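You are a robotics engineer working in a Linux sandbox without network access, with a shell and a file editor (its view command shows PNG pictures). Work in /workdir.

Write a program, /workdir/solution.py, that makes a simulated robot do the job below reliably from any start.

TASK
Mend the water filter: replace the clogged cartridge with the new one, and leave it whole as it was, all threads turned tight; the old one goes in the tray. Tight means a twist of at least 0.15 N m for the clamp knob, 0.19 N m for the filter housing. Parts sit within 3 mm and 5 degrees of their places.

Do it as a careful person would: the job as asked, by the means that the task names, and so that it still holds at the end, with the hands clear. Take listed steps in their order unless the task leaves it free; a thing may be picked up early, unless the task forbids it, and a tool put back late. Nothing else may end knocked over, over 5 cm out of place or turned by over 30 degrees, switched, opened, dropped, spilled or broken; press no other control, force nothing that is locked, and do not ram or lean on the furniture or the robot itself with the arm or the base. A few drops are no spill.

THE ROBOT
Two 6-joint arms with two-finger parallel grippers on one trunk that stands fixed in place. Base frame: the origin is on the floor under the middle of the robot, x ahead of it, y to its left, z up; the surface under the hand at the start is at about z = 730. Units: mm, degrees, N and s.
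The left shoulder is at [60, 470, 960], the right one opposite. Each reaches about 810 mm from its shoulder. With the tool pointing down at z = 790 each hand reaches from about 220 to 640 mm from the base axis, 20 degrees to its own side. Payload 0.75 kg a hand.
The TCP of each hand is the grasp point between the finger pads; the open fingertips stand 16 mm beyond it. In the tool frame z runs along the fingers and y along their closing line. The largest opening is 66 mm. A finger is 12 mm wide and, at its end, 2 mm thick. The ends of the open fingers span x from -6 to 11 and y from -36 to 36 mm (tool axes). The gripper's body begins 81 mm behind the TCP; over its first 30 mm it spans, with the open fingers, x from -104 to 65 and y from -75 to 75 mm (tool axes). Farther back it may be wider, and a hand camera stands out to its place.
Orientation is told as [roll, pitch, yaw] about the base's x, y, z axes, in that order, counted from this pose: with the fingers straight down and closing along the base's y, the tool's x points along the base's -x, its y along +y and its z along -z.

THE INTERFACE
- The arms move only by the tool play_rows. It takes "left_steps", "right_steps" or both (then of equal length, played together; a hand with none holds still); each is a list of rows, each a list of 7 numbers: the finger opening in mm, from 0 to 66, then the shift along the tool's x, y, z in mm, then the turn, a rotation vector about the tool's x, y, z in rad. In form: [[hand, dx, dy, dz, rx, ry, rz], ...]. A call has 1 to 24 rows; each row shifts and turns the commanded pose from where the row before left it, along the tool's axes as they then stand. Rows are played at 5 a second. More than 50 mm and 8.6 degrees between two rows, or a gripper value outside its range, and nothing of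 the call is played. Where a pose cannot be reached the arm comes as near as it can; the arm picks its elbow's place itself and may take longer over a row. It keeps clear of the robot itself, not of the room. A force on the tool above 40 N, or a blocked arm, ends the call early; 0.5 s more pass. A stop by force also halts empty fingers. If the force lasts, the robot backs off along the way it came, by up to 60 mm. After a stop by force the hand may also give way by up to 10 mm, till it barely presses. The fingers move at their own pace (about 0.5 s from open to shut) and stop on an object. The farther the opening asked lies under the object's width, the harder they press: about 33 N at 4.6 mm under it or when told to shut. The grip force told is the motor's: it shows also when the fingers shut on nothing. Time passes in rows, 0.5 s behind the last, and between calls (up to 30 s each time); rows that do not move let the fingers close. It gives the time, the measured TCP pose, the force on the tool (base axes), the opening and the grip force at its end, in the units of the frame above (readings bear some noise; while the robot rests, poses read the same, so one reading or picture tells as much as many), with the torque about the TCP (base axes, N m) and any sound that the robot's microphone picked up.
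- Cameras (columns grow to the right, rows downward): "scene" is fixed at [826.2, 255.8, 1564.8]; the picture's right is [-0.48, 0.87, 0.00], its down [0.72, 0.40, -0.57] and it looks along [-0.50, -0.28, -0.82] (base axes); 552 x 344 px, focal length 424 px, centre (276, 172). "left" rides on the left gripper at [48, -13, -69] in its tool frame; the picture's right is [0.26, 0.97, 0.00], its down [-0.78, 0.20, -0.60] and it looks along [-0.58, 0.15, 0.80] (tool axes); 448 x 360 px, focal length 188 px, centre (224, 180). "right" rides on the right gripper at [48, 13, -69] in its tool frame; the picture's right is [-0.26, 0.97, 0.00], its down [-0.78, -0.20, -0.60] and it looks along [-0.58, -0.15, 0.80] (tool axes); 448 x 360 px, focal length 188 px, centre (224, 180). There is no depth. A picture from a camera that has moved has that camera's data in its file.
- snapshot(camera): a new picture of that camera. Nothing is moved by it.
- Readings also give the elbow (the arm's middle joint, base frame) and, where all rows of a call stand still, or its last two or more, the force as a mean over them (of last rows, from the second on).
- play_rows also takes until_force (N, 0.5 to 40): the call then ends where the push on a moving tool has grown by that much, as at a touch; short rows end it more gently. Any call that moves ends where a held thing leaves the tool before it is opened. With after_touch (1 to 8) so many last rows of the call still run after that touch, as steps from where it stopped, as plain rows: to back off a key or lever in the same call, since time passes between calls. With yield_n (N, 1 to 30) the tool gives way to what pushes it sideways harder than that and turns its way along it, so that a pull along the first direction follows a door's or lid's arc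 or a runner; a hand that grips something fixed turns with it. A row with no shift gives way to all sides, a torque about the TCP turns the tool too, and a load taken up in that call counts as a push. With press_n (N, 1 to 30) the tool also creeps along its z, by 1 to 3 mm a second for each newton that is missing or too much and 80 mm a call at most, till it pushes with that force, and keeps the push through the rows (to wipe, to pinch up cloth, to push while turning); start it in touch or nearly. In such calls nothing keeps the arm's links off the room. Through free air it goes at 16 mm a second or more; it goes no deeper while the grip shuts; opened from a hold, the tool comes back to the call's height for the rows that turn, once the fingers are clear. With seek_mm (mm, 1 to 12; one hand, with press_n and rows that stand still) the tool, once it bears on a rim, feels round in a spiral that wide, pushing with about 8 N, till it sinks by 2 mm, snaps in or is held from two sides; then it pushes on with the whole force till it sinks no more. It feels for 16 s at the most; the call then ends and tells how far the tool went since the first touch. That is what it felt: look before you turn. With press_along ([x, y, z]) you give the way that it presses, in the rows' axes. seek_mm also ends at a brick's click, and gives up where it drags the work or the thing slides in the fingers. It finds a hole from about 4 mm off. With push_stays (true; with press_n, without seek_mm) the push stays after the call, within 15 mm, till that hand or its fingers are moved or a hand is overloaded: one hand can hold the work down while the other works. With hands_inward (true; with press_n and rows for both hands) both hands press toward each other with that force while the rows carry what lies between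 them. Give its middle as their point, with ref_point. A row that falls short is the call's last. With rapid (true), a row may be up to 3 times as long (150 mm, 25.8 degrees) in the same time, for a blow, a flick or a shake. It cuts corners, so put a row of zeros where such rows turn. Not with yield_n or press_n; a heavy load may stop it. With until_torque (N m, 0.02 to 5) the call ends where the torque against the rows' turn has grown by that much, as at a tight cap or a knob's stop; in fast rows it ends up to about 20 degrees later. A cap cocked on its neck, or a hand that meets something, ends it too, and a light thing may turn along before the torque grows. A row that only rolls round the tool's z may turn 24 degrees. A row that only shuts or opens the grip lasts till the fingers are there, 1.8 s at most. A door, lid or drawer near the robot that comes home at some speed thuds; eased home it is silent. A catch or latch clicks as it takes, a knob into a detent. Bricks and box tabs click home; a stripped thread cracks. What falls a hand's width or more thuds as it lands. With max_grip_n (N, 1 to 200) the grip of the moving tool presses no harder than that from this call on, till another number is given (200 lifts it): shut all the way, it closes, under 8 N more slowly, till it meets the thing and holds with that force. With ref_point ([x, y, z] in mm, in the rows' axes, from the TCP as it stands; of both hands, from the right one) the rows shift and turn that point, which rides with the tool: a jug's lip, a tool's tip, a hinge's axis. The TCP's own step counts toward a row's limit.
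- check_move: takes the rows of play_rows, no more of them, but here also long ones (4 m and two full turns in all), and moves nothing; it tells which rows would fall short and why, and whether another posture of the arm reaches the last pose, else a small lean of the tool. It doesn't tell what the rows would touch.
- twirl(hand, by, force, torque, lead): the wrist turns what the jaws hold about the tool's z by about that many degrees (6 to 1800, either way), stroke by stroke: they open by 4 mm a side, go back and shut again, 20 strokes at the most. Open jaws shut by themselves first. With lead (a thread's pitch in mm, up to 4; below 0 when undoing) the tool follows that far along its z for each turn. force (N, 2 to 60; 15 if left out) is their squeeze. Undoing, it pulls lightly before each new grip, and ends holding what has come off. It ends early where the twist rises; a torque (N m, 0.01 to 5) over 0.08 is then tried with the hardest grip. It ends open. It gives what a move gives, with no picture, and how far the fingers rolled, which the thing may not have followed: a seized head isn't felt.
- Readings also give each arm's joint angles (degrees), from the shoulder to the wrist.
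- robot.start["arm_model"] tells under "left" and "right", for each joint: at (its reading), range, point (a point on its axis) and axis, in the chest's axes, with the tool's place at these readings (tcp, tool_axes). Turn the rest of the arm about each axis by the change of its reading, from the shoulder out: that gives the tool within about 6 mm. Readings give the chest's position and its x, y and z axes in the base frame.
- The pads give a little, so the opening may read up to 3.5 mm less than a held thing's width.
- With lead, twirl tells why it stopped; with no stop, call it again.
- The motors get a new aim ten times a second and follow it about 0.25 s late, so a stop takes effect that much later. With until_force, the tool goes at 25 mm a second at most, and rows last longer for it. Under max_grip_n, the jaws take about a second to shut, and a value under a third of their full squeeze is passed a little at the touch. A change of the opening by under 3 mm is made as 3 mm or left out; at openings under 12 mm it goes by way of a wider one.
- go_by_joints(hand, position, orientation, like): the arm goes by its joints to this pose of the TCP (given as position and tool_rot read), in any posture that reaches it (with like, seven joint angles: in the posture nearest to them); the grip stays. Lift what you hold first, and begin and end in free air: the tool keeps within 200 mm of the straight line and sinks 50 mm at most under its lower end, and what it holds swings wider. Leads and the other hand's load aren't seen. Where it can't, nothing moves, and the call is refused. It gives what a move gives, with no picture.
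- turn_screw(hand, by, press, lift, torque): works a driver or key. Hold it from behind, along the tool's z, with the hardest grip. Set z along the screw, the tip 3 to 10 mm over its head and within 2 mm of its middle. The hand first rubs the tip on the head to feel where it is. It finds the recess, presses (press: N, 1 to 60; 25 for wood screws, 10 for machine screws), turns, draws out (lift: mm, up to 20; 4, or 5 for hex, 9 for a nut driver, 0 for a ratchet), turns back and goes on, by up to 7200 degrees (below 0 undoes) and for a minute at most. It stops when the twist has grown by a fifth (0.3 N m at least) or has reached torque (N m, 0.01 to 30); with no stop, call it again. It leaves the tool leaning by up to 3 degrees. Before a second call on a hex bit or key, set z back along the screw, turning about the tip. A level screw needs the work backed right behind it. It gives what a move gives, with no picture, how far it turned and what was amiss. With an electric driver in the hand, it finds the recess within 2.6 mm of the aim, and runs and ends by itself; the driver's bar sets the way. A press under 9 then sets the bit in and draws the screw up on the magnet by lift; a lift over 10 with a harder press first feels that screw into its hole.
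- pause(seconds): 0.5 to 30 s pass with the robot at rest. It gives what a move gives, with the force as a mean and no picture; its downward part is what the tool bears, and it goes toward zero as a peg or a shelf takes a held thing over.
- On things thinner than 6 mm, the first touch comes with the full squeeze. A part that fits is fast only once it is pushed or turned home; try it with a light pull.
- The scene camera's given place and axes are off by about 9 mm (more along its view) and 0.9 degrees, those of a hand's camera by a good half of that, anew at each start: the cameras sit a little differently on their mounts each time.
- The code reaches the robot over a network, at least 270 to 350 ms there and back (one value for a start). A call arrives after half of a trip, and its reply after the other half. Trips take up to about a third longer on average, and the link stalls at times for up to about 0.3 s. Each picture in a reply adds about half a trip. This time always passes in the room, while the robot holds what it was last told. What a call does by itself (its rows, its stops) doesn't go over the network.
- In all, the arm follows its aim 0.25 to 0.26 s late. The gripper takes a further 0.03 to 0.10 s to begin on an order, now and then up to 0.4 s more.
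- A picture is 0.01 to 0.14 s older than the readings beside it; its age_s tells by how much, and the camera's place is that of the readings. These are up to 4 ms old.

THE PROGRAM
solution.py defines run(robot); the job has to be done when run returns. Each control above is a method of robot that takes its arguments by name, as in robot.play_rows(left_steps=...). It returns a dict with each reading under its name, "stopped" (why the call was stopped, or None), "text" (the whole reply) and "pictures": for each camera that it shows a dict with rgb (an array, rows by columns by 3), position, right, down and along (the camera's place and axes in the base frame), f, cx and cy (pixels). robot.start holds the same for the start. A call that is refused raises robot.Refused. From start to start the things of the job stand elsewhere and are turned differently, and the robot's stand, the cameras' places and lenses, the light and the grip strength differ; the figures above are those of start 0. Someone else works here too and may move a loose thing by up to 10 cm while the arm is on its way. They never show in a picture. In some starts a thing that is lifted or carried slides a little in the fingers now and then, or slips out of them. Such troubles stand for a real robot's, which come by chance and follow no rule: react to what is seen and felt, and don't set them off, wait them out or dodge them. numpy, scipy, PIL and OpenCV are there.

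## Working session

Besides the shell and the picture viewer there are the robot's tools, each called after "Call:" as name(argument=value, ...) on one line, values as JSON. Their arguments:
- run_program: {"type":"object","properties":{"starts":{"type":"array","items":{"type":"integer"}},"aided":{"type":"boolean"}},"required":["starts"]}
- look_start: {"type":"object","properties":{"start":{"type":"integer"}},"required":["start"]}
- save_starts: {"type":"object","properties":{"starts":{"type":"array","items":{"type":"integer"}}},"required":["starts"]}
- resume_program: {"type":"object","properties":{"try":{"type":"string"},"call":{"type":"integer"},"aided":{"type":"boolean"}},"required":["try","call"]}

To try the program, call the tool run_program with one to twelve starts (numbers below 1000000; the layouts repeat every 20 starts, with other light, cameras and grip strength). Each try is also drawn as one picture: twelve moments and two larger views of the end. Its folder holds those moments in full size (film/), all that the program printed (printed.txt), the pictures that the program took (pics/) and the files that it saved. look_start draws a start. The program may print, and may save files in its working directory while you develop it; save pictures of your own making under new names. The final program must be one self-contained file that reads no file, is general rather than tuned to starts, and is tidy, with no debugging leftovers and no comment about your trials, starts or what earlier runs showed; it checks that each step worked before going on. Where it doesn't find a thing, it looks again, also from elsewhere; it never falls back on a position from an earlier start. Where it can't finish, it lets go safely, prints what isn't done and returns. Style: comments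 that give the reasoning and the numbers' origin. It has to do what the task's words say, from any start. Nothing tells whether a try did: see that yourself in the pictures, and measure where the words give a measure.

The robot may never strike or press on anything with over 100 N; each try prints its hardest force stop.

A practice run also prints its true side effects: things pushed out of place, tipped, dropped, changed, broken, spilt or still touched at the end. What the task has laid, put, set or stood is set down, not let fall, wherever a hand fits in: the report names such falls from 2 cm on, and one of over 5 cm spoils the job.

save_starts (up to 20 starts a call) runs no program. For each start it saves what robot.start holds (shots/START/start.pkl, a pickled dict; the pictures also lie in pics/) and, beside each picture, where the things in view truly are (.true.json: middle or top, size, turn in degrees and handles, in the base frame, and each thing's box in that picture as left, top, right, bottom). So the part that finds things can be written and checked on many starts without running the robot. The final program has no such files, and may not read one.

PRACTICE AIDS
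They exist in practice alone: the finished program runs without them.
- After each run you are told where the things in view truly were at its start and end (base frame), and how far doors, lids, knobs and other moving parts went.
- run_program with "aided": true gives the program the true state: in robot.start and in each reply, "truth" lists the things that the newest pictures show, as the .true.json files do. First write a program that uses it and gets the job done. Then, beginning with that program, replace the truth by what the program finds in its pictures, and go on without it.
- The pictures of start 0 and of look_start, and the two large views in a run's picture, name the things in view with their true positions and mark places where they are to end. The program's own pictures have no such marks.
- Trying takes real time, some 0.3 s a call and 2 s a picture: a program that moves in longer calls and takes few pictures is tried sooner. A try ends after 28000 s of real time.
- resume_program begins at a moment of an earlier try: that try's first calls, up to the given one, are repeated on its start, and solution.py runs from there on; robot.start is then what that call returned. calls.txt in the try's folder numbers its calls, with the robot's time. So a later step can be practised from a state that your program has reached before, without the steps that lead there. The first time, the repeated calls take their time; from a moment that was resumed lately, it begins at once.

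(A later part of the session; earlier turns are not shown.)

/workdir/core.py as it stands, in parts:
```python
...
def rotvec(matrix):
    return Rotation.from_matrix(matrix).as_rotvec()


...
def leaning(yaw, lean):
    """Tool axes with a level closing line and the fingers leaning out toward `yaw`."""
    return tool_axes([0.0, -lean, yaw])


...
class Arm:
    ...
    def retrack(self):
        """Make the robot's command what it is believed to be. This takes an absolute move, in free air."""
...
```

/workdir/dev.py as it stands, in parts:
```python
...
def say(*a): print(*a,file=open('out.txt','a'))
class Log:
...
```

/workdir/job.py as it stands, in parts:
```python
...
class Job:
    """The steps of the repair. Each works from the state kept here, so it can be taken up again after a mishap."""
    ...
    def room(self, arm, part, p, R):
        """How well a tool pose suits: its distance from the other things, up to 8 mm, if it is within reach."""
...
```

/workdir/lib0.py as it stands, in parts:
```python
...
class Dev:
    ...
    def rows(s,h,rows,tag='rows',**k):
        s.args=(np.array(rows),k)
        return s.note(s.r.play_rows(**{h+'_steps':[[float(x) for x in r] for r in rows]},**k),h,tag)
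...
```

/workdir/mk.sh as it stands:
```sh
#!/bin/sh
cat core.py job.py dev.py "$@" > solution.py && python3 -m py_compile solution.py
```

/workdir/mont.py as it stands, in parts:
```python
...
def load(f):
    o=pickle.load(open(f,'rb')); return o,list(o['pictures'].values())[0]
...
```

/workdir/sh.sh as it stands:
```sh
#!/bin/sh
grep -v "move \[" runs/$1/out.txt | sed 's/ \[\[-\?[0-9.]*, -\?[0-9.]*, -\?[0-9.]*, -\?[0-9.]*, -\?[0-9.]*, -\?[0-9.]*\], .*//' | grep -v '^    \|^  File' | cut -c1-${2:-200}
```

```bash
cd /workdir && ./sh.sh 028_start8 330 | grep -v "creep to\| look True\|confirm" | sed 's/np.float64//g' | cut -c1-260 | head -120; tail -12 runs/028_start8/calls.log | cut -c1-220
```

```text
===== a job.begin()
5 survey left mount 0.98 [512.  -92.   -6.8]
   clogged [60.4 60.6]
15 survey right mount 0.99 [ 526.  -132.    -2.4]
   clogged [77.3 77.4 61.3]
STATE a call 21 t 45.6
===== b job.attempt(job.fetch,l,FRESH,LEANS)
   locate new cartridge [([530.8, 68.4, 789.7], [0.0, 0.0, 1.0], 0.83), ([560.2, -559.0, 785.0], [-0.0, -0.0, 1.0], 0.0), ([546.0, -99.5, 786.4], [0.0, -0.0, 1.0], 0.09), ([502.9, 75.7, 790.5], [0.0, 0.0, 1.0], 0.11)]
   plan new cartridge left option 19 room 8.0 None
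   locate new cartridge [([529.5, 69.8, 796.6], [0.0, -0.0, 1.0], 0.8), ([529.4, 69.9, 796.7], [0.0, -0.0, 1.0], 0.8)]
   locate new cartridge [([530.5, 69.5, 796.3], [0.0, -0.0, 1.0], 0.77), ([757.8, -28.6, 784.9], [-0.0, 0.0, 1.0], 0.08), ([738.3, -155.7, 785.0], [0.0, 0.0, 1.0], 0.0), ([495.4, -91.8, 785.6], [-0.0, 0.0, 1.0], 0.06), ([530.3, 69.7, 796.5], [0.0, -0.0, 1.0], 
   hold new cartridge 0.0 share 0.59 [1.78, -0.09, 0.12] tilt [ 0.2 -0.9 -0.1]
STATE b call 49 t 87.4
===== c drop(l,(340,60),-90); job.loose[FRESH]=np.array([340,60,782.
   TRUE new cartridge [346.0, 61.0, 750.0] 124.0 90
STATE c call 59 t 109.7
===== d job.attempt(job.fetch,r,FRESH); tr(log,"new cartridge"); sho
   locate new cartridge [([525.0, -176.3, 781.5], [0.0, 0.0, 1.0], 0.22), ([577.3, -158.3, 784.2], [0.0, -0.0, 1.0], 0.18), ([337.1, 53.0, 783.4], [0.0, 0.0, 1.0], 0.18), ([335.5, 56.6, 754.3], [-0.84, -0.54, -0.01], 1.0), ([586.6, -73.0, 746.3], [0.02, 1.0, 0
   plan new cartridge left option 0 room 8.0 stand_up
   locate new cartridge [([239.1, 72.3, 786.2], [0.0, 0.0, 1.0], 0.05), ([207.8, 105.9, 786.0], [0.0, 0.0, 1.0], 0.13), ([363.2, 70.4, 757.9], [0.85, 0.53, -0.03], 0.95), ([363.3, 70.4, 758.0], [0.85, 0.53, -0.03], 0.96)]
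   locate new cartridge [([336.8, 53.5, 758.6], [-0.85, -0.53, -0.01], 0.94), ([363.8, 70.3, 758.4], [0.85, 0.53, -0.03], 0.92)]
   hold new cartridge 0.0 share 0.55 [-4.26, 0.0, 4.89] tilt [ 0.2 -0.7 -0.3]
   set down new cartridge [310 280] option 0 room 8.0
   hold new cartridge 0.0 share 0.33 [-3.45, -0.16, 2.69] tilt [-0.3 -0.3  0.5]
   creep blocked at 794.4 [[0.1, -0.7, 1.0, 3.6], [-0.3, -0.6, -0.2, 3.9], [0.4, -0.1, -0.1, 3.9], [-0.1, -0.1, 0.8, 5.7], [0.3, 0.7, 3.8, 12.3]]
   locate new cartridge [([306.5, 284.4, 787.2], [0.0, -0.0, 1.0], 0.97), ([529.9, -436.1, 785.4], [-0.0, 0.0, 1.0], 0.06), ([449.5, -185.0, 784.2], [0.0, 0.0, 1.0], 0.1), ([307.2, 284.0, 785.2], [0.0, -0.0, 1.0], 0.95)]
   plan new cartridge left option 9 room 8.0 park
   locate new cartridge [([309.1, 283.5, 789.1], [0.0, -0.0, 1.0], 0.83), ([409.4, -44.2, 781.3], [-0.0, 0.0, 1.0], 0.02), ([309.0, 283.5, 789.2], [0.0, -0.0, 1.0], 0.84)]
   locate new cartridge [([309.3, 283.4, 789.2], [0.0, -0.01, 1.0], 0.81), ([455.8, 430.4, 785.0], [-0.0, 0.0, 1.0], 0.01), ([755.7, 471.1, 785.0], [0.0, -0.0, 1.0], 0.01), ([309.3, 283.4, 789.3], [0.0, -0.01, 1.0], 0.82)]
   hold new cartridge 0.0 share 0.53 [-4.77, 0.12, -1.47] tilt [-0.  -0.2 -0. ]
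   set down new cartridge [315  10] option 0 room 8.0
   hold new cartridge 0.0 share 0.54 [-4.14, -0.22, -1.86] tilt [-0.1 -0.7 -0. ]
   creep blocked at 789.7 [[-0.0, -0.3, -0.5, 2.6], [-0.8, -0.3, -1.3, 2.6], [0.8, 0.4, 1.6, 1.8], [0.6, 0.8, 1.6, 5.0], [1.2, 0.6, 4.8, 8.1]]
   locate new cartridge [([315.1, 7.2, 785.8], [0.0, 0.0, 1.0], 1.0), ([745.7, -123.1, 788.0], [0.0, 0.0, 1.0], 0.05), ([315.3, 7.5, 784.7], [0.0, 0.0, 1.0], 1.0)]
   plan new cartridge right option 0 room 8.0 None
   locate new cartridge [([316.3, 6.9, 784.3], [0.01, 0.0, 1.0], 0.97), ([212.1, 19.9, 784.1], [0.0, -0.0, 1.0], 0.01), ([207.4, 84.6, 782.7], [0.0, 0.0, 1.0], 0.02), ([758.2, 421.7, 785.0], [-0.0, 0.0, 1.0], 0.03), ([316.3, 6.9, 784.3], [0.01, 0.0, 1.0], 0.98
   locate new cartridge [([316.5, 7.2, 784.0], [0.0, 0.0, 1.0], 0.84), ([381.7, 557.8, 785.0], [-0.0, 0.0, 1.0], 0.0), ([758.0, 250.0, 785.0], [0.0, 0.0, 1.0], 0.0), ([316.5, 7.2, 784.0], [0.0, 0.0, 1.0], 0.84)]
   hold new cartridge 0.0 share 0.52 [-0.48, -0.35, -0.58] tilt [ 0.7 -0.4 -0. ]
   TRUE new cartridge [312.0, 7.0, 771.0] -17.0 1
171  r p [316.6   6.7 786.5] r [-0.7 -0.2 61.9] F [ 6.4  9.4 -3.9] T [-0.08, 0.09, 0.0] w 38.1 g 15.5  
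STATE d call 171 t 286.8
===== e drop(r,(350,-90),90); job.loose[FRESH]=np.array([350,-90,782
   TRUE new cartridge [321.0, -143.0, 750.0] -130.0 90
STATE e call 181 t 313.0
===== f job.attempt(job.fetch,r,FRESH); tr(log,"new cartridge"); sho
   locate new cartridge [([530.2, -199.0, 785.7], [0.0, 0.0, 1.0], 0.07), ([473.3, -144.6, 784.8], [-0.0, -0.0, 1.0], 0.1), ([224.7, 78.2, 784.2], [0.0, 0.0, 1.0], 0.04), ([549.9, -228.4, 784.2], [0.0, -0.0, 1.0], 0.11), ([350.0, -90.0, 782.0], [0.0, 0.0, 1.0]
   plan new cartridge right option 1 room 8.0 stand_up
   locate new cartridge [([337.7, -154.1, 752.0], [0.77, -0.64, -0.01], 0.98), ([493.2, -64.8, 748.4], [-0.48, 0.87, 0.09], 0.18), ([313.5, -133.7, 751.8], [-0.76, 0.65, -0.02], 0.98)]
   locate new cartridge [([338.0, -154.1, 752.0], [0.77, -0.64, -0.01], 0.92), ([484.9, -115.5, 760.0], [-0.01, -1.0, -0.02], 0.24), ([313.7, -133.7, 751.9], [-0.76, 0.65, -0.01], 0.91)]
   hold new cartridge 0.0 share 0.51 [-2.69, 0.07, 5.3] tilt [ 0.  -1.3 -0. ]
   set down new cartridge [ 380 -490] option 0 room 8.0
MISHAP the new cartridge slipped out of the right hand 209
   locate new cartridge [([315.2, -132.1, 782.0], [0.0, 0.0, 1.0], 0.0), ([239.8, -77.7, 752.1], [0.79, -0.61, 0.05], 0.69), ([559.4, -58.7, 747.1], [-1.0, -0.01, 0.07], 0.36), ([484.2, -275.2, 758.5], [-0.09, -0.99, 0.06], 0.46), ([494.2, -125.6, 753.6], [-0.
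   locate new cartridge [([241.6, -80.1, 753.4], [0.78, -0.62, 0.09], 0.83), ([484.9, -272.3, 752.2], [-0.97, -0.26, 0.0], 0.12), ([586.6, -168.9, 747.8], [-0.18, 0.98, 0.07], 0.38), ([277.1, 459.3, 761.9], [-1.0, -0.0, -0.02], 0.49), ([241.7, -79.8, 752.6], [
   plan new cartridge right option 0 room 8.0 stand_up
   locate new cartridge [([241.7, -81.3, 750.8], [0.8, -0.6, -0.02], 0.69), ([216.8, -62.4, 749.7], [-0.8, 0.6, -0.05], 0.7)]
   locate new cartridge [([242.2, -81.2, 750.4], [0.8, -0.6, -0.0], 0.64), ([216.6, -62.3, 750.2], [-0.8, 0.6, -0.03], 0.61)]
   creep blocked at 831.2 [[-5.7, -3.7, 26.4, 6.7], [-5.7, -3.9, 30.0, 6.3], [-5.8, -4.0, 33.8, 7.0], [-5.9, -4.1, 37.5, 6.7], [-5.9, -4.2, 41.2, 7.1]]
   locate new cartridge [([746.9, -190.7, 786.8], [-0.0, 0.0, 1.0], 0.02), ([522.0, -196.0, 785.8], [-0.0, -0.0, 1.0], 0.11), ([583.4, -226.5, 784.9], [-0.0, 0.0, 1.0], 0.18), ([241.0, -80.1, 752.7], [0.79, -0.61, 0.01], 0.88), ([587.6, -158.2, 747.0], [0.02, 
   plan new cartridge right option 0 room 8.0 stand_up
   locate new cartridge [([412.6, -73.4, 789.3], [0.0, 0.0, 1.0], 0.11), ([241.1, -81.2, 750.4], [0.8, -0.6, -0.03], 0.76), ([468.9, -65.6, 753.4], [-1.0, -0.09, -0.0], 0.15), ([215.6, -62.2, 751.3], [-0.8, 0.6, 0.0], 0.73)]
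   locate new cartridge [([242.4, -81.3, 749.8], [0.81, -0.59, -0.01], 0.59), ([216.7, -62.5, 750.3], [-0.81, 0.59, -0.0], 0.49)]
   locate new cartridge [([238.9, -80.9, 753.4], [0.82, -0.58, -0.01], 0.51), ([264.1, 472.5, 747.5], [0.25, -0.97, 0.05], 0.17), ([489.6, -214.3, 753.0], [0.03, 1.0, 0.01], 0.3), ([582.6, -55.5, 750.7], [0.01, 1.0, 0.01], 0.33), ([213.2, -62.7, 750.2], [-0.81
   plan new cartridge right option 0 room 8.0 stand_up
   locate new cartridge [([295.9, 406.6, 786.0], [-0.0, 0.0, 1.0], 0.12), ([213.8, -61.3, 750.8], [-0.78, 0.62, 0.03], 0.76), ([484.2, -179.4, 753.3], [-0.86, -0.52, -0.02], 0.11), ([584.9, -64.6, 747.2], [0.03, 1.0, -0.01], 0.45), ([493.0, -62.0, 753.3], [0.0
   locate new cartridge [([214.6, -61.5, 751.0], [-0.8, 0.6, 0.01], 0.8), ([489.5, -96.6, 755.9], [-0.03, -1.0, 0.01], 0.46), ([270.5, 498.2, 744.6], [-1.0, 0.04, 0.04], 0.47), ([541.3, -63.6, 751.9], [-1.0, 0.04, -0.0], 0.27), ([214.8, -61.7, 749.8], [-0.8, 0
   locate new cartridge [([588.9, 559.2, 785.8], [-0.0, 0.0, 1.0], 0.09), ([494.3, -93.0, 752.3], [-0.01, -1.0, -0.02], 0.54), ([491.3, -179.4, 752.6], [0.04, 1.0, 0.01], 0.35), ([577.7, -163.5, 753.5], [0.01, 1.0, -0.02], 0.3), ([550.8, -64.4, 750.4], [-0.96,
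   plan new cartridge right option 21 room -5.0 lay_down
   locate new cartridge [([679.5, 558.7, 785.6], [-0.0, 0.0, 1.0], 0.06), ([526.8, 543.7, 785.0], [0.0, -0.0, 1.0], 0.09), ([513.8, 422.7, 785.9], [0.0, -0.0, 1.0], 0.14), ([239.2, -80.7, 751.3], [0.8, -0.6, -0.0], 0.89), ([228.1, 556.7, 754.1], [1.0, 0.0, -0.
   locate new cartridge [([598.5, 557.9, 785.3], [0.0, -0.0, 1.0], 0.06), ([213.5, -61.2, 752.6], [-0.79, 0.61, 0.02], 0.88), ([493.2, -120.4, 752.2], [0.02, 1.0, 0.01], 0.37), ([553.3, -64.7, 750.7], [-0.96, 0.29, 0.02], 0.19), ([286.1, 479.8, 756.5], [-1.0, 
   plan new cartridge right option 0 room 8.0 stand_up
   locate new cartridge [([645.2, 558.0, 783.9], [-0.0, -0.0, 1.0], 0.05), ([495.1, -69.2, 756.7], [-0.98, -0.21, -0.01], 0.06), ([215.2, -61.6, 749.8], [-0.79, 0.61, -0.04], 0.89), ([236.0, 479.4, 754.5], [-1.0, -0.01, -0.0], 0.34), ([609.0, 469.6, 759.7], [-
   locate new cartridge [([215.5, -61.2, 750.2], [-0.8, 0.6, -0.04], 0.01)]
   locate new cartridge [([191.3, -65.3, 751.6], [-1.0, 0.03, 0.01], 0.04), ([216.2, -60.2, 750.5], [-0.8, 0.6, -0.04], 0.27)]
   locate new cartridge [([215.2, -61.6, 749.8], [-0.79, 0.61, -0.04], 0.0)]
   locate new cartridge [([390.4, 521.3, 786.3], [0.0, -0.0, 1.0], 0.06), ([248.6, -86.0, 754.6], [-0.04, -1.0, 0.01], 0.15), ([216.7, -60.9, 749.6], [-0.81, 0.59, -0.02], 0.46)]
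   plan new cartridge right option 0 room 8.0 stand_up
   locate new cartridge [([216.7, -60.9, 749.6], [-0.81, 0.59, -0.02], 0.0)]
   locate new cartridge [([395.4, 556.9, 784.9], [-0.0, 0.0, 1.0], 0.07), ([334.9, 557.8, 783.2], [-0.0, -0.0, 1.0], 0.05), ([358.8, 471.3, 761.2], [-1.0, 0.01, -0.02], 0.32), ([468.0, 528.1, 753.0], [-0.5, -0.87, -0.0], 0.0), ([375.4, 542.1, 759.9], [-0.0, -1
   locate new cartridge [([216.7, -60.9, 749.6], [-0.81, 0.59, -0.02], 0.0)]
   locate new cartridge [([217.6, -61.3, 750.5], [-0.81, 0.59, -0.02], 0.17)]
   locate new cartridge [([758.9, -441.3, 785.8], [0.0, 0.0, 1.0], 0.03), ([506.1, -60.1, 755.6], [-1.0, 0.07, -0.01], 0.26), ([215.6, -53.6, 753.9], [-0.77, 0.64, 0.01], 0.5), ([742.5, -561.1, 756.1], [-1.0, 0.0, -0.01], 0.06), ([573.7, -68.1, 751.6], [-1.0, 
   plan new cartridge right option 0 room 8.0 stand_up
   locate new cartridge [([353.9, 541.0, 758.6], [-0.0, -1.0, -0.02], 0.11), ([218.0, -58.6, 749.6], [-0.8, 0.6, -0.03], 0.03)]
   locate new cartridge [([216.2, -57.4, 748.1], [-0.8, 0.6, -0.02], 0.0)]
   locate new cartridge [([216.2, -57.4, 748.1], [-0.8, 0.6, -0.02], 0.0)]
   locate new cartridge [([756.5, -250.1, 786.2], [-0.0, -0.0, 1.0], 0.02), ([216.1, -55.9, 750.7], [-0.77, 0.64, 0.02], 0.63), ([742.8, -560.8, 755.9], [-1.0, 0.0, -0.0], 0.06), ([492.6, -58.9, 759.5], [-1.0, 0.04, -0.04], 0.12), ([469.5, -263.3, 753.9], [-0.
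   plan new cartridge right option 0 room 8.0 stand_up
   locate new cartridge [([216.1, -55.9, 750.7], [-0.77, 0.64, 0.02], 0.0)]
   locate new cartridge [([318.2, -201.8, 749.2], [-0.44, -0.89, 0.15], 0.13), ([210.7, -295.3, 753.0], [-0.71, -0.71, -0.0], 0.0), ([251.3, -196.4, 752.0], [-0.5, 0.86, -0.01], 0.02), ([216.1, -55.9, 750.7], [-0.77, 0.64, 0.02], 0.0)]
   locate new cartridge [([452.9, -101.5, 757.4], [-0.55, -0.83, -0.05], 0.06), ([489.0, 419.2, 766.2], [-1.0, 0.0, -0.01], 0.19), ([387.0, -143.7, 753.4], [-0.71, 0.71, -0.0], 0.02), ([288.0, -389.9, 753.0], [-0.5, -0.87, -0.0], 0.0), ([216.1, -55.9, 750.7], 
   locate new cartridge [([638.3, -259.3, 785.6], [0.0, 0.0, 1.0], 0.12), ([670.4, -409.1, 784.7], [0.0, 0.0, 1.0], 0.04), ([609.4, -174.6, 752.7], [0.01, 1.0, -0.0], 0.21), ([383.7, 458.5, 759.9], [-1.0, 0.02, 0.0], 0.22), ([568.5, -294.3, 747.4], [-1.0, 0.07
   locate new cartridge [([758.2, -415.0, 784.2], [0.0, 0.0, 1.0], 0.15), ([604.4, -157.3, 787.0], [-0.0, 0.0, 1.0], 0.04), ([523.4, -57.4, 783.2], [0.0, 0.0, 1.0], 0.08), ([214.9, -54.6, 752.8], [-0.78, 0.63, 0.03], 0.44), ([741.0, -560.9, 756.5], [-1.0, 0.0,
   plan new cartridge right option 0 room 8.0 stand_up
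   locate new cartridge [([742.1, -210.2, 750.9], [-1.0, 0.03, -0.0], 0.07), ([609.1, -310.0, 748.1], [-1.0, 0.07, 0.01], 0.06), ([645.7, -197.3, 753.8], [-1.0, -0.03, -0.01], 0.19), ([462.1, -60.1, 763.9], [-0.0, 1.0, -0.05], 0.35), ([216.4, -57.4, 750.7], [-
   locate new cartridge [([602.8, -186.1, 753.2], [-1.0, 0.0, -0.01], 0.17), ([597.2, -308.2, 749.9], [-1.0, 0.09, 0.01], 0.07), ([471.0, -57.8, 764.4], [-0.01, 1.0, -0.02], 0.5), ([646.6, -100.0, 753.8], [-0.24, -0.97, 0.0], 0.19), ([215.5, -56.9, 749.2], [-0
   plan new cartridge right option 21 room 0.3 lay_down
   locate new cartridge [([739.9, -108.1, 754.1], [-1.0, 0.0, 0.0], 0.13), ([575.6, -182.4, 753.6], [-1.0, 0.04, -0.01], 0.0), ([647.2, -187.3, 754.4], [-1.0, 0.06, -0.01], 0.11), ([671.4, -77.9, 750.2], [-0.25, 0.97, -0.01], 0.11), ([470.4, -56.7, 761.5], [-0
MISHAP the right arm cannot reach [-66.  56. 884.] 461
MISHAP the right arm cannot reach [-70.  60. 903.] 463
MISHAP the right arm cannot reach [-71.  56. 881.] 465
Traceback (most recent call last):
<run_path>.Unable: the right arm cannot reach [-71.  56. 881.]

454 play_ r t=822 p=[24.2,-8.1,864.3] r=[-24.0,-0.6,67.3] F=[-0.6,1.8,1.7] T=[-0.12,-0.12,-0.03] w=59.8 g=0.1  {'right hand out of reach,approached as far as the arm can': "row 7 (row 7: the arm would meet the robot's bo
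455 play_ r t=823 p=[24.0,-8.8,863.1] r=[-23.9,-0.4,67.3] F=[-0.7,0.6,2.4] T=[-0.13,-0.09,-0.05] w=59.8 g=0.0  
456 play_ r t=824 p=[-80.9,55.1,873.8] r=[-23.1,-1.9,60.7] F=[4.4,-8.4,0.1] T=[0.07,0.08,0.06] w=59.8 g=0.1  {'right hand out of reach,approached as far as the arm can': 'row 3 (row 3: joint 2 at its end (1 is at the sho
457 play_ r t=827 p=[-25.7,15.4,860.4] r=[-22.3,-0.8,65.2] F=[-6.8,15.0,8.3] T=[0.1,0.23,-0.12] w=59.8 g=0.1  {'right hand out of reach,approached as far as the arm can': "row 7 (row 7: the arm would meet the robot's bod
458 play_ r t=828 p=[-25.6,15.2,860.4] r=[-22.2,-0.7,65.2] F=[-5.7,12.0,8.4] T=[0.12,0.2,-0.12] w=59.8 g=0.7  {'right hand out of reach,approached as far as the arm can': "row 1 (row 1: the arm would meet the robot's bod
459 snap right
460 play_ r t=830 p=[-64.7,54.4,884.8] r=[-23.8,-0.5,60.3] F=[3.3,-5.5,1.8] T=[0.12,0.1,0.0] w=59.8 g=0.0  {'right hand out of reach,approached as far as the arm can': 'row 2 (row 2: joint 2 at its end (1 is at the shoul
461 play_ r t=831 p=[-65.9,56.2,884.5] r=[-23.5,-0.9,60.4] F=[1.0,-0.2,0.6] T=[-0.2,-0.05,-0.02] w=59.8 g=0.0  {'right hand out of reach,approached as far as the arm can': 'row 1 (row 1: joint 2 at its end (1 is at the s
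462 play_ r t=832 p=[-68.0,57.4,885.3] r=[-22.7,-1.5,60.0] F=[1.8,-2.1,2.1] T=[0.11,-0.01,0.03] w=59.8 g=0.1  {'right hand out of reach,approached as far as the arm can': 'row 1 (row 1: joint 2 at its end (1 is at the sh
463 play_ r t=833 p=[-67.8,54.9,884.0] r=[-23.4,-0.9,59.9] F=[1.8,-5.1,0.7] T=[0.16,0.03,0.07] w=65.7 g=0.0  
464 play_ r t=834 p=[-71.1,57.0,883.4] r=[-22.5,-1.5,59.4] F=[-0.5,0.3,0.9] T=[-0.16,-0.09,-0.03] w=65.7 g=0.0  
465 play_ r t=835 p=[-71.2,56.4,880.7] r=[-22.8,-1.2,59.4] F=[-0.1,0.3,1.2] T=[-0.13,-0.09,-0.04] w=65.7 g=0.1  
```

View /workdir/runs/028_start8/film.png

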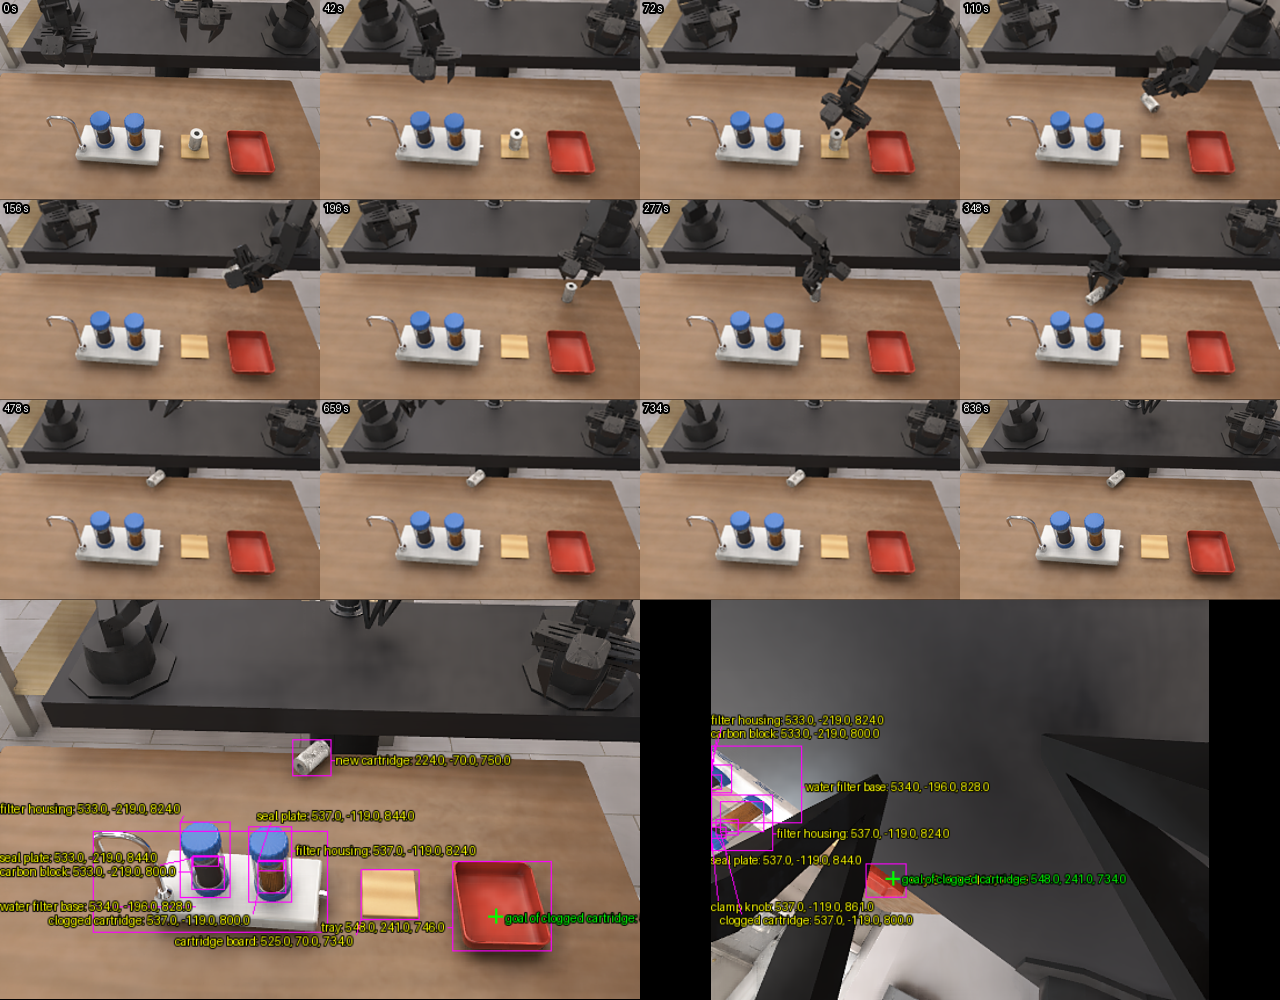

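```bash
cd /workdir && sed -n '203,212p' runs/028_start8/calls.log | cut -c1-260; grep -n "out of reach" runs/028_start8/calls.log | head -8 | cut -c1-480; python3 - <<'E'
import pickle
f=open('runs/028_start8/log.pkl','rb')
try:
    k=0
    while 1:
        n,name,kw,o=pickle.load(f)
        if 'out of reach' in o['text']:
            k+=1
            if k in(1,30): print(n,kw,'\n',o['text'],o['stopped'])
        if n==209: print(len(kw['right_steps']),o['text'][:400])
except EOFError: pass
E
grep -l "out of reach" runs/*/calls.log; grep -h -B2 "left the tool" runs/02[01]*/calls.log | cut -c1-250
```

```text
203 play_ r t=348 p=[313.4,-140.4,756.8] r=[0.3,31.3,138.3] F=[-0.7,-0.7,-0.9] T=[-0.12,-0.01,-0.06] w=60.1 g=0.0  
204 play_ r t=350 p=[313.5,-140.5,757.0] r=[0.4,31.4,138.3] F=[-0.3,0.2,-0.8] T=[-0.08,0.07,-0.06] w=38.1 g=15.8  
205 snap right
206 play_ r t=352 p=[314.5,-140.2,759.6] r=[0.1,31.2,138.1] F=[2.6,7.7,-4.5] T=[-0.18,-0.06,-0.03] w=38.1 g=15.9  
207 play_ r t=353 p=[314.8,-139.6,763.5] r=[-0.2,30.9,138.1] F=[2.0,6.8,-4.8] T=[-0.08,-0.04,0.02] w=38.1 g=16.3  
208 play_ r t=354 p=[313.9,-139.5,765.7] r=[-0.2,30.9,138.3] F=[3.6,7.0,-4.6] T=[0.12,-0.01,0.1] w=38.1 g=15.8  
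209 play_ r t=358 p=[314.7,-138.9,880.3] r=[-0.9,31.1,137.9] F=[-0.1,0.4,-0.4] T=[-0.01,-0.06,-0.02] w=0.9 g=0.1 stopped in row 15 (right hand): the held thing left the tool; the commanded pose is now the measured one {'stopped in row 15 (right hand)': 'the he
210 play_ r t=360 p=[314.7,-138.9,880.2] r=[-0.8,31.1,137.9] F=[0.1,0.1,-0.3] T=[-0.04,0.0,0.01] w=59.8 g=0.1  
211 play_ r t=362 p=[315.2,-136.4,915.8] r=[-2.5,30.5,137.2] F=[1.0,-0.6,-4.3] T=[0.12,-0.05,0.11] w=59.8 g=0.1  
212 go_by r t=363 p=[314.7,-136.6,916.2] r=[-2.2,30.5,137.4] F=[-0.3,1.3,0.1] T=[-0.11,0.04,-0.03] w=59.8 g=0.1  
219:219 play_ r t=380 p=[217.8,-66.4,833.0] r=[0.2,31.6,139.8] F=[0.9,1.3,5.3] T=[-0.21,0.14,-0.04] w=59.8 g=0.3  {'right hand out of reach,approached as far as the arm can': "row 8 (row 8: the arm would meet the robot's body; short by 4.0 mm and 0.0 degrees)"}
221:221 play_ r t=381 p=[218.4,-69.1,831.7] r=[0.7,32.1,140.3] F=[0.3,6.0,6.3] T=[-0.26,0.21,-0.15] w=59.5 g=0.0  {'right hand out of reach,approached as far as the arm can': "row 2 (row 2: the arm would meet the robot's body; short by 3.0 mm and 0.0 degrees)"}
230:230 play_ r t=390 p=[219.2,-75.0,831.2] r=[0.7,33.2,141.2] F=[1.2,3.9,6.3] T=[-0.32,0.19,-0.15] w=59.5 g=0.0  {'right hand out of reach,approached as far as the arm can': "row 1 (row 1: the arm would meet the robot's body; short by 6.0 mm and 0.0 degrees)"}
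231:231 play_ r t=391 p=[219.3,-75.1,831.1] r=[0.7,33.2,141.2] F=[0.5,3.3,7.0] T=[-0.25,0.2,-0.13] w=59.5 g=0.0  {'right hand out of reach,approached as far as the arm can': "row 1 (row 1: the arm would meet the robot's body; short by 7.0 mm and 0.0 degrees)"}
232:232 play_ r t=392 p=[219.4,-75.2,831.0] r=[0.7,33.3,141.3] F=[0.6,3.0,6.7] T=[-0.3,0.24,-0.15] w=59.5 g=0.0  {'right hand out of reach,approached as far as the arm can': "row 1 (row 1: the arm would meet the robot's body; short by 6.0 mm and 0.0 degrees)"}
233:233 play_ r t=393 p=[219.5,-75.3,830.9] r=[0.7,33.3,141.3] F=[1.7,1.8,7.1] T=[-0.26,0.26,-0.11] w=59.5 g=0.0  {'right hand out of reach,approached as far as the arm can': "row 1 (row 1: the arm would meet the robot's body; short by 6.0 mm and 0.0 degrees)"}
253:253 play_ r t=425 p=[221.0,-73.3,830.2] r=[0.3,33.2,141.3] F=[2.1,6.1,4.6] T=[-0.1,0.17,-0.06] w=59.2 g=0.0  {'right hand out of reach,approached as far as the arm can': "row 1 (row 1: the arm would meet the robot's body; short by 7.0 mm and 1.0 degrees)"}
254:254 play_ r t=426 p=[221.1,-73.8,830.2] r=[0.3,33.3,141.2] F=[1.8,2.9,4.3] T=[0.04,0.21,0.01] w=59.2 g=0.0  {'right hand out of reach,approached as far as the arm can': "row 1 (row 1: the arm would meet the robot's body; short by 8.0 mm and 0.0 degrees)"}
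24 clock: 358.3
left_position: [321.4, 337.4, 999.2]
left_tool_rot: [1.0, 0.6, -29.4]
left_contact_force: [0.3, -0.5, 0.2]
left_wrist_torque: [-0.02, -0.04, 0.03]
left_gripper_width: 60.1
left_gripper_force: 0.0
left_joint angles: [27.5, -10.7, 0.0, 113.6, -1.0, 77.7, -1.7]
left_elbow: [61.8, 468.9, 1266.0]
right_position: [314.7, -138.9, 880.3]
right_tool_rot: [-0.9, 31.1, 137.9]
right_contact_force
219 {'right_steps': [[60.0, -1.8, 3.8, 7.0, -0.011, 0.004, -0.004], [60.0, -3.3, -0.2, 5.6, 0.001, 0.001, -0.0], [60.0, -5.0, -0.3, 8.3, 0.001, 0.001, 0.0], [60.0, -6.0, -0.2, 10.0, 0.001, 0.001, 0.001], [60.0, -6.7, -0.3, 10.9, 0.001, 0.001, 0.0], [60.0, -6.7, -0.2, 10.9, 0.001, 0.0, 0.0], [60.0, -6.2, -0.1, 9.9, 0.0, 0.0, 0.0], [60.0, -5.1, -0.1, 8.2, 0.001, -0.0, 0.0], [60.0, -3.6, -0.0, 5.5, -0.0, -0.0, 0.0], [60.0, -1.3, -0.0, 2.0, -0.0, -0.001, 0.0], [60.0, 0.0, -0.0, 0.0, -0.0, 0.0, 0.0]]} 
 clock: 379.6
left_position: [321.2, 337.3, 998.9]
left_tool_rot: [1.0, 0.5, -29.5]
left_contact_force: [0.3, -0.8, -0.5]
left_wrist_torque: [-0.01, 0.1, 0.03]
left_gripper_width: 60.1
left_gripper_force: 0.0
left_joint angles: [27.6, -10.7, 0.0, 113.7, -1.0, 77.6, -1.7]
left_elbow: [61.8, 468.9, 1266.0]
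right_position: [217.8, -66.4, 833.0]
right_tool_rot: [0.2, 31.6, 139.8]
right_contact_force: [0.9, 1.3, 5.3]
right_wrist_torque: [-0.21, 0.14, -0.04]
right_gripper_width: 59.8
right_gripper_force: 0.3
right_joint angles: [80.5, 36.5, 0.0, 86.4, -27.4, 76.5, -48.1]
right_elbow: [97.1, -247.0, 1165.9]
right hand out of reach, approached as far as the arm can: row 8 (row 8: the arm would meet the robot's body; short by 4.0 mm and 0.0 degrees)
right joints allow a turn about the tool's z of: [0.0, -50.0]
chest position: [0.0, 0.1, 960.0]
chest axes: [[1.0, 0.0, 0.0], [0.0, 1.0, 0.0], [0.0, 0.0, 1.0]] None
350 {'right_steps': [[60.0, 0.6, -4.5, -40.0, 0.073, -0.021, -0.113], [60.0, 0.4, -7.4, -39.5, 0.073, -0.02, -0.113], [60.0, 0.6, -10.2, -38.9, 0.073, -0.02, -0.113], [60.0, 1.2, -12.9, -38.1, 0.073, -0.021, -0.112], [60.0, 2.0, -15.5, -37.1, 0.073, -0.02, -0.113], [60.0, 3.1, -17.8, -35.9, 0.073, -0.021, -0.112], [60.0, 4.5, -20.0, -34.6, 0.073, -0.02, -0.113], [60.0, 6.3, -21.8, -33.1, 0.073, -0.021, -0.112], [60.0, 0.4, 4.7, 5.3, -0.004, -0.001, -0.01], [60.0, 0.5, 6.6, 8.0, -0.004, 0.001, -0.014], [60.0, 0.4, 7.9, 10.3, -0.005, 0.003, -0.019], [60.0, 0.2, 8.9, 12.0, -0.006, 0.005, -0.022], [60.0, -0.1, 9.9, 13.6, -0.007, 0.005, -0.025], [60.0, -0.7, 10.5, 14.8, -0.009, 0.006, -0.027], [60.0, -1.2, 11.0, 15.6, -0.009, 0.007, -0.029], [60.0, -1.9, 11.3, 16.1, -0.012, 0.006, -0.029], [60.0, -2.4, 11.3, 16.4, -0.013, 0.005, -0.029], [60.0, -10.5, 18.2, 33.7, -0.045, 0.048, -0.047], [60.0, -12.9, 16.2, 33.9, -0.045, 0.048, -0.047], [60.0, -15.3, 14.0, 34.0, -0.046, 0.048, -0.046], [60.0, -3.4, 10.7, 16.1, -0.016, 0.004, -0.028], [60.0, -1.9, 5.1, 7.8, -0.009, 0.001, -0.115], [60.0, -2.5, 4.9, 7.8, -0.008, 0.001, -0.115], [60.0, -5.7, 8.4, 14.8, -0.017, -0.001, -0.023]]} 
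 clock: 539.8
left_position: [321.2, 337.2, 998.9]
left_tool_rot: [1.0, 0.5, -29.5]
left_contact_force: [-0.3, -0.1, -0.8]
left_wrist_torque: [-0.01, 0.04, -0.02]
left_gripper_width: 60.1
left_gripper_force: 0.0
left_joint angles: [27.6, -10.8, 0.0, 113.7, -1.0, 77.5, -1.7]
left_elbow: [61.8, 468.9, 1266.0]
right_position: [204.4, -34.8, 1169.8]
right_tool_rot: [-18.7, 20.3, 119.7]
right_contact_force: [-0.4, -8.4, -5.1]
right_wrist_torque: [0.12, -0.02, 0.11]
right_gripper_width: 59.8
right_gripper_force: 0.0
right_joint angles: [83.0, 35.1, 0.0, 18.9, -33.9, 125.5, -60.3]
right_elbow: [87.0, -250.2, 1170.9]
right hand out of reach, approached as far as the arm can: row 1 (row 1: joint 5 at its end (1 is at the shoulder); short by 36.0 mm and 7.0 degrees)
right joints allow a turn about the tool's z of: [230.0, -110.0]
chest position: [0.0, 0.1, 960.0]
chest axes: [[1.0, 0.0, 0.0], [0.0, 1.0, 0.0], [0.0, 0.0, 1.0]] None
runs/009_start5/calls.log
runs/013_start5/calls.log
runs/028_start8/calls.log
459 play_ r t=734 p=[317.0,-9.3,932.1] r=[-0.4,3.3,60.6] F=[1.8,3.1,1.6] T=[-0.12,0.13,-0.01] w=8.4 g=0.1 stopped in row 16 (right hand): the held thing left the tool; the commanded pose is now the measured one {'heard': 'thud','stopped in row 16 (ri
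--
484 play_ r t=750 p=[319.7,-0.3,897.0] r=[-0.2,4.0,59.8] F=[3.3,5.0,2.5] T=[-0.09,0.15,0.04] w=1.2 g=0.0 stopped in row 13 (right hand): the held thing left the tool; the commanded pose is now the measured one {'stopped in row 13 (right hand)': 'the 
```

```bash
cd /workdir
grep -h "hold " runs/027_start5/out.txt | cut -c1-75 | awk '{printf "%s | ", $0} NR%2==0{print ""}' | sed 's/ tilt[^|]*|/|/g; s/   hold //g'; grep -A3 "commanded\|row" runs/026_start4/out.txt | tail -12 | cut -c1-300; python3 - <<'E'
import pickle,json
s=pickle.load(open('/workdir/shots/8/start.pkl','rb')); print(s['arm_model']['right'].keys(), s['arm_model']['right']['range']); print([k for k in s])
E
ls runs/028_start8/film | head -20; grep -n "" runs/028_start8/calls.txt | sed -n '205,211p' | cut -c1-200
```

```text
housing 0.0 share 0.55 [0.12, 0.64, -0.21]| clamp knob 0.0 share 0.59 [-0.57, 0.54, 1.02]| 
seal plate 0.0 share 0.57 [1.72, 0.51, 1.52]| clogged cartridge 0.0 share 0.78 [0.79, 0.61, -2.47]| 
clogged cartridge 0.0 share 0.69 [-0.5, 0.19, -0.79]| clogged cartridge 0.0 share 0.70 [-0.55, 0.21, -0.81]| 
new cartridge 0.0 share 0.58 [-3.16, 0.09, -1.04]| new cartridge 0.0 share 0.48 [-2.49, -0.02, -1.51]| 
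new cartridge 0.0 share 0.57 [2.12, 0.49, 0.7]| new cartridge 0.0 share 0.55 [2.2, 0.53, 0.74]| 
new cartridge 0.0 share 0.54 [2.64, 0.53, 0.43]| seal plate 0.0 share 0.48 [1.49, 0.53, 1.79]| 
seal plate 0.0 share 0.64 [2.11, 0.65, 0.92]| seal plate 0.0 share 0.63 [2.19, 0.63, 0.76]| 
seal plate 0.0 share 0.63 [2.19, 0.67, 0.75]| clamp knob 0.0 share 0.36 [0.77, 0.65, 1.72]| 
clamp knob 0.0 share 0.60 [0.75, 0.61, 1.75]| clamp knob 0.0 share 0.62 [0.68, 0.59, 1.85]| 
housing 0.0 share 0.59 [1.16, 0.85, -0.93]| housing 0.0 share 0.60 [1.28, 0.85, -0.94]| 
housing 0.0 share 0.58 [1.13, 0.85, -0.86]| every row is in reach
right hand would fall short: row 1 (row 1: the arm is stretched; short by 607.0 mm and 0.0 degrees; no clear posture reaches the last pose from here)
STATE o call 18 t 43.8
dict_keys(['at', 'range', 'point', 'axis', 'slides', 'tcp', 'tool_axes']) [[-175.0, 175.0], [-104.0, 70.0], [0.0, 0.0], [2.0, 178.0], [-175.0, 175.0], [-105.0, 126.0], [-175.0, 175.0]]
['stopped', 'text', 'clock', 'left_position', 'left_tool_rot', 'left_contact_force', 'left_wrist_torque', 'left_gripper_width', 'left_gripper_force', 'left_joint angles', 'left_elbow', 'right_position', 'right_tool_rot', 'right_contact_force', 'right_wrist_torque', 'right_gripper_width', 'right_gripper_force', 'right_joint angles', 'right_elbow', 'chest position', 'chest axes', 'pictures', 'arm_model']
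00_0s.png
01_42s.png
02_72s.png
03_110s.png
04_156s.png
05_196s.png
06_277s.png
07_348s.png
08_478s.png
09_659s.png
10_734s.png
11_836s.png
205:205 350.6 s snapshot
206:206 351.8 s play_rows
207:207 352.8 s play_rows
208:208 353.8 s play_rows
209:209 358.3 s play_rows
210:210 359.7 s play_rows
211:211 361.7 s play_rows
```

```bash
cd /workdir && cat > x.py <<'E'
def probe(a,log,pts):
    p,R=a.command; rows=[]
    for p2,R2 in pts:
        p2=np.array(p2,float); rows.append([60.]+np.r_[R.T@(p2-p),rotvec(R.T@R2)].tolist()); p,R=p2,R2
    t=log.check_move(**{a.name+'_steps':rows})['text']; say([np.round(x[0]).tolist() for x in pts],t[10:150])
def run(robot):
    log=Log(robot); job=Job(log); r=job.right; r.retrack()
    for xy in ((60,-100),(120,-100),(140,-100),(160,-100),(180,-100),(200,-100),(220,-100),(240,-100),(260,-100),(280,-100),(220,-200),(220,0)):
        R=leaning(90,0); probe(r,log,[((*xy,1000),R),((*xy,740),R)])
    for z in (750,780,810,840):
        for yaw in (90,0):
            R=leaning(yaw,0); probe(r,log,[((350,-100,z),R),((100,-100,z),R)])
    for y in (-300,-450,-600):
        R=leaning(0,0); probe(r,log,[((400,y,760),R),((150,y,760),R)])
E
./mk.sh x.py
```

```text
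(no output)
```

Call:
run_program(starts=[8], aided=true)

```text
start 8: the program ran to its end; ended at 8 s after 24 calls; force stops 0; side effects: none; picture: runs/029_start8/film.png
truly, at the start (base frame, mm): water filter base middle [534.0, -196.0, 828.0], turned -92.0 degrees; new cartridge middle [525.0, 70.0, 774.0], turned -90.0 degrees; seal plate middle [537.0, -119.0, 844.0], turned -92.0 degrees; carbon block middle [533.0, -219.0, 800.0], turned -92.0 degrees; seal plate middle [533.0, -219.0, 844.0], turned -92.0 degrees; filter housing middle [537.0, -119.0, 824.0], turned -92.0 degrees; filter housing middle [533.0, -219.0, 824.0], turned -92.0 degrees; clogged cartridge middle [537.0, -119.0, 800.0], turned -92.0 degrees; filter scrap top [548.0, 241.0, 734.0], turned -90.0 degrees; cartridge board middle [525.0, 70.0, 734.0], turned -90.0 degrees; tray middle [548.0, 241.0, 746.0], turned -90.0 degrees
truly, at the end (base frame, mm): water filter base middle [534.0, -196.0, 828.0], turned -92.0 degrees; new cartridge middle [525.0, 70.0, 774.0], turned -90.0 degrees; seal plate middle [537.0, -119.0, 844.0], turned -92.0 degrees; carbon block middle [533.0, -219.0, 800.0], turned -92.0 degrees; seal plate middle [533.0, -219.0, 844.0], turned -92.0 degrees; filter housing middle [537.0, -119.0, 824.0], turned -92.0 degrees; filter housing middle [533.0, -219.0, 824.0], turned -92.0 degrees; clogged cartridge middle [537.0, -119.0, 800.0], turned -92.0 degrees; filter scrap top [548.0, 241.0, 734.0], turned -90.0 degrees; cartridge board middle [525.0, 70.0, 734.0], turned -90.0 degrees; tray middle [548.0, 241.0, 746.0], turned -90.0 degrees
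```

```bash
cd /workdir && cat runs/029_start8/out.txt | sed 's/\.0//g'
```

```text
[[60, -100, 1000], [60, -100, 740]]  would fall short: row 2 (row 2: the arm would meet the robot's body; short by 113 mm and 0 degrees; no clear posture reaches the last p
[[120, -100, 1000], [120, -100, 740]]  would fall short: row 2 (row 2: the arm would meet the robot's body; short by 113 mm and 0 degrees; no clear posture reaches the last p
[[140, -100, 1000], [140, -100, 740]]  would fall short: row 2 (row 2: the arm would meet the robot's body; short by 113 mm and 0 degrees; no clear posture reaches the last p
[[160, -100, 1000], [160, -100, 740]]  would fall short: row 2 (row 2: the arm would meet the robot's body; short by 113 mm and 0 degrees; no clear posture reaches the last p
[[180, -100, 1000], [180, -100, 740]]  would fall short: row 2 (row 2: the arm would meet the robot's body; short by 113 mm and 0 degrees; no clear posture reaches the last p
[[200, -100, 1000], [200, -100, 740]]  would fall short: row 2 (row 2: the arm would meet the robot's body; short by 113 mm and 0 degrees; no clear posture reaches the last p
[[220, -100, 1000], [220, -100, 740]]  would fall short: row 2 (row 2: the arm would meet the robot's body; short by 93 mm and 0 degrees; no clear posture reaches the last po
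[[240, -100, 1000], [240, -100, 740]]  would fall short: row 2 (row 2: the arm would meet the robot's body; short by 22 mm and 0 degrees; no clear posture reaches the last po
[[260, -100, 1000], [260, -100, 740]] is in reach
[[280, -100, 1000], [280, -100, 740]] is in reach
[[220, -200, 1000], [220, -200, 740]]  would fall short: row 2 (row 2: the arm would meet the robot's body; short by 93 mm and 0 degrees; no clear posture reaches the last po
[[220, 0, 1000], [220, 0, 740]]  would fall short: row 2 (row 2: the arm would meet the robot's body; short by 93 mm and 0 degrees; no clear posture reaches the last po
[[350, -100, 750], [100, -100, 750]]  would fall short: row 2 (row 2: the arm would meet the robot's body; short by 154 mm and 0 degrees; no clear posture reaches the last p
[[350, -100, 750], [100, -100, 750]]  would fall short: row 2 (row 2: the arm would meet the robot's body; short by 144 mm and 0 degrees; no clear posture reaches the last p
[[350, -100, 780], [100, -100, 780]]  would fall short: row 2 (row 2: the arm would meet the robot's body; short by 140 mm and 0 degrees; no clear posture reaches the last p
[[350, -100, 780], [100, -100, 780]]  would fall short: row 2 (row 2: the arm would meet the robot's body; short by 106 mm and 0 degrees; no clear posture reaches the last p
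[[350, -100, 810], [100, -100, 810]]  would fall short: row 2 (row 2: the arm would meet the robot's body; short by 132 mm and 0 degrees; no clear posture reaches the last p
[[350, -100, 810], [100, -100, 810]]  would fall short: row 2 (row 2: the arm would meet the robot's body; short by 95 mm and 0 degrees; no clear posture reaches the last po
[[350, -100, 840], [100, -100, 840]]  would fall short: row 2 (row 2: the arm would meet the robot's body; short by 118 mm and 0 degrees; no clear posture reaches the last p
[[350, -100, 840], [100, -100, 840]]  would fall short: row 2 (row 2: the arm would meet the robot's body; short by 90 mm and 0 degrees; no clear posture reaches the last po
[[400, -300, 760], [150, -300, 760]]  would fall short: row 2 (row 2: the arm would meet the robot's body; short by 88 mm and 0 degrees; no clear posture reaches the last po
[[400, -450, 760], [150, -450, 760]]  would fall short: row 2 (row 2: the arm would meet the robot's body; short by 89 mm and 0 degrees; no clear posture reaches the last po
[[400, -600, 760], [150, -600, 760]]  would fall short: row 2 (row 2: the arm would meet the robot's body; short by 88 mm and 0 degrees; no clear posture reaches the last po
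```

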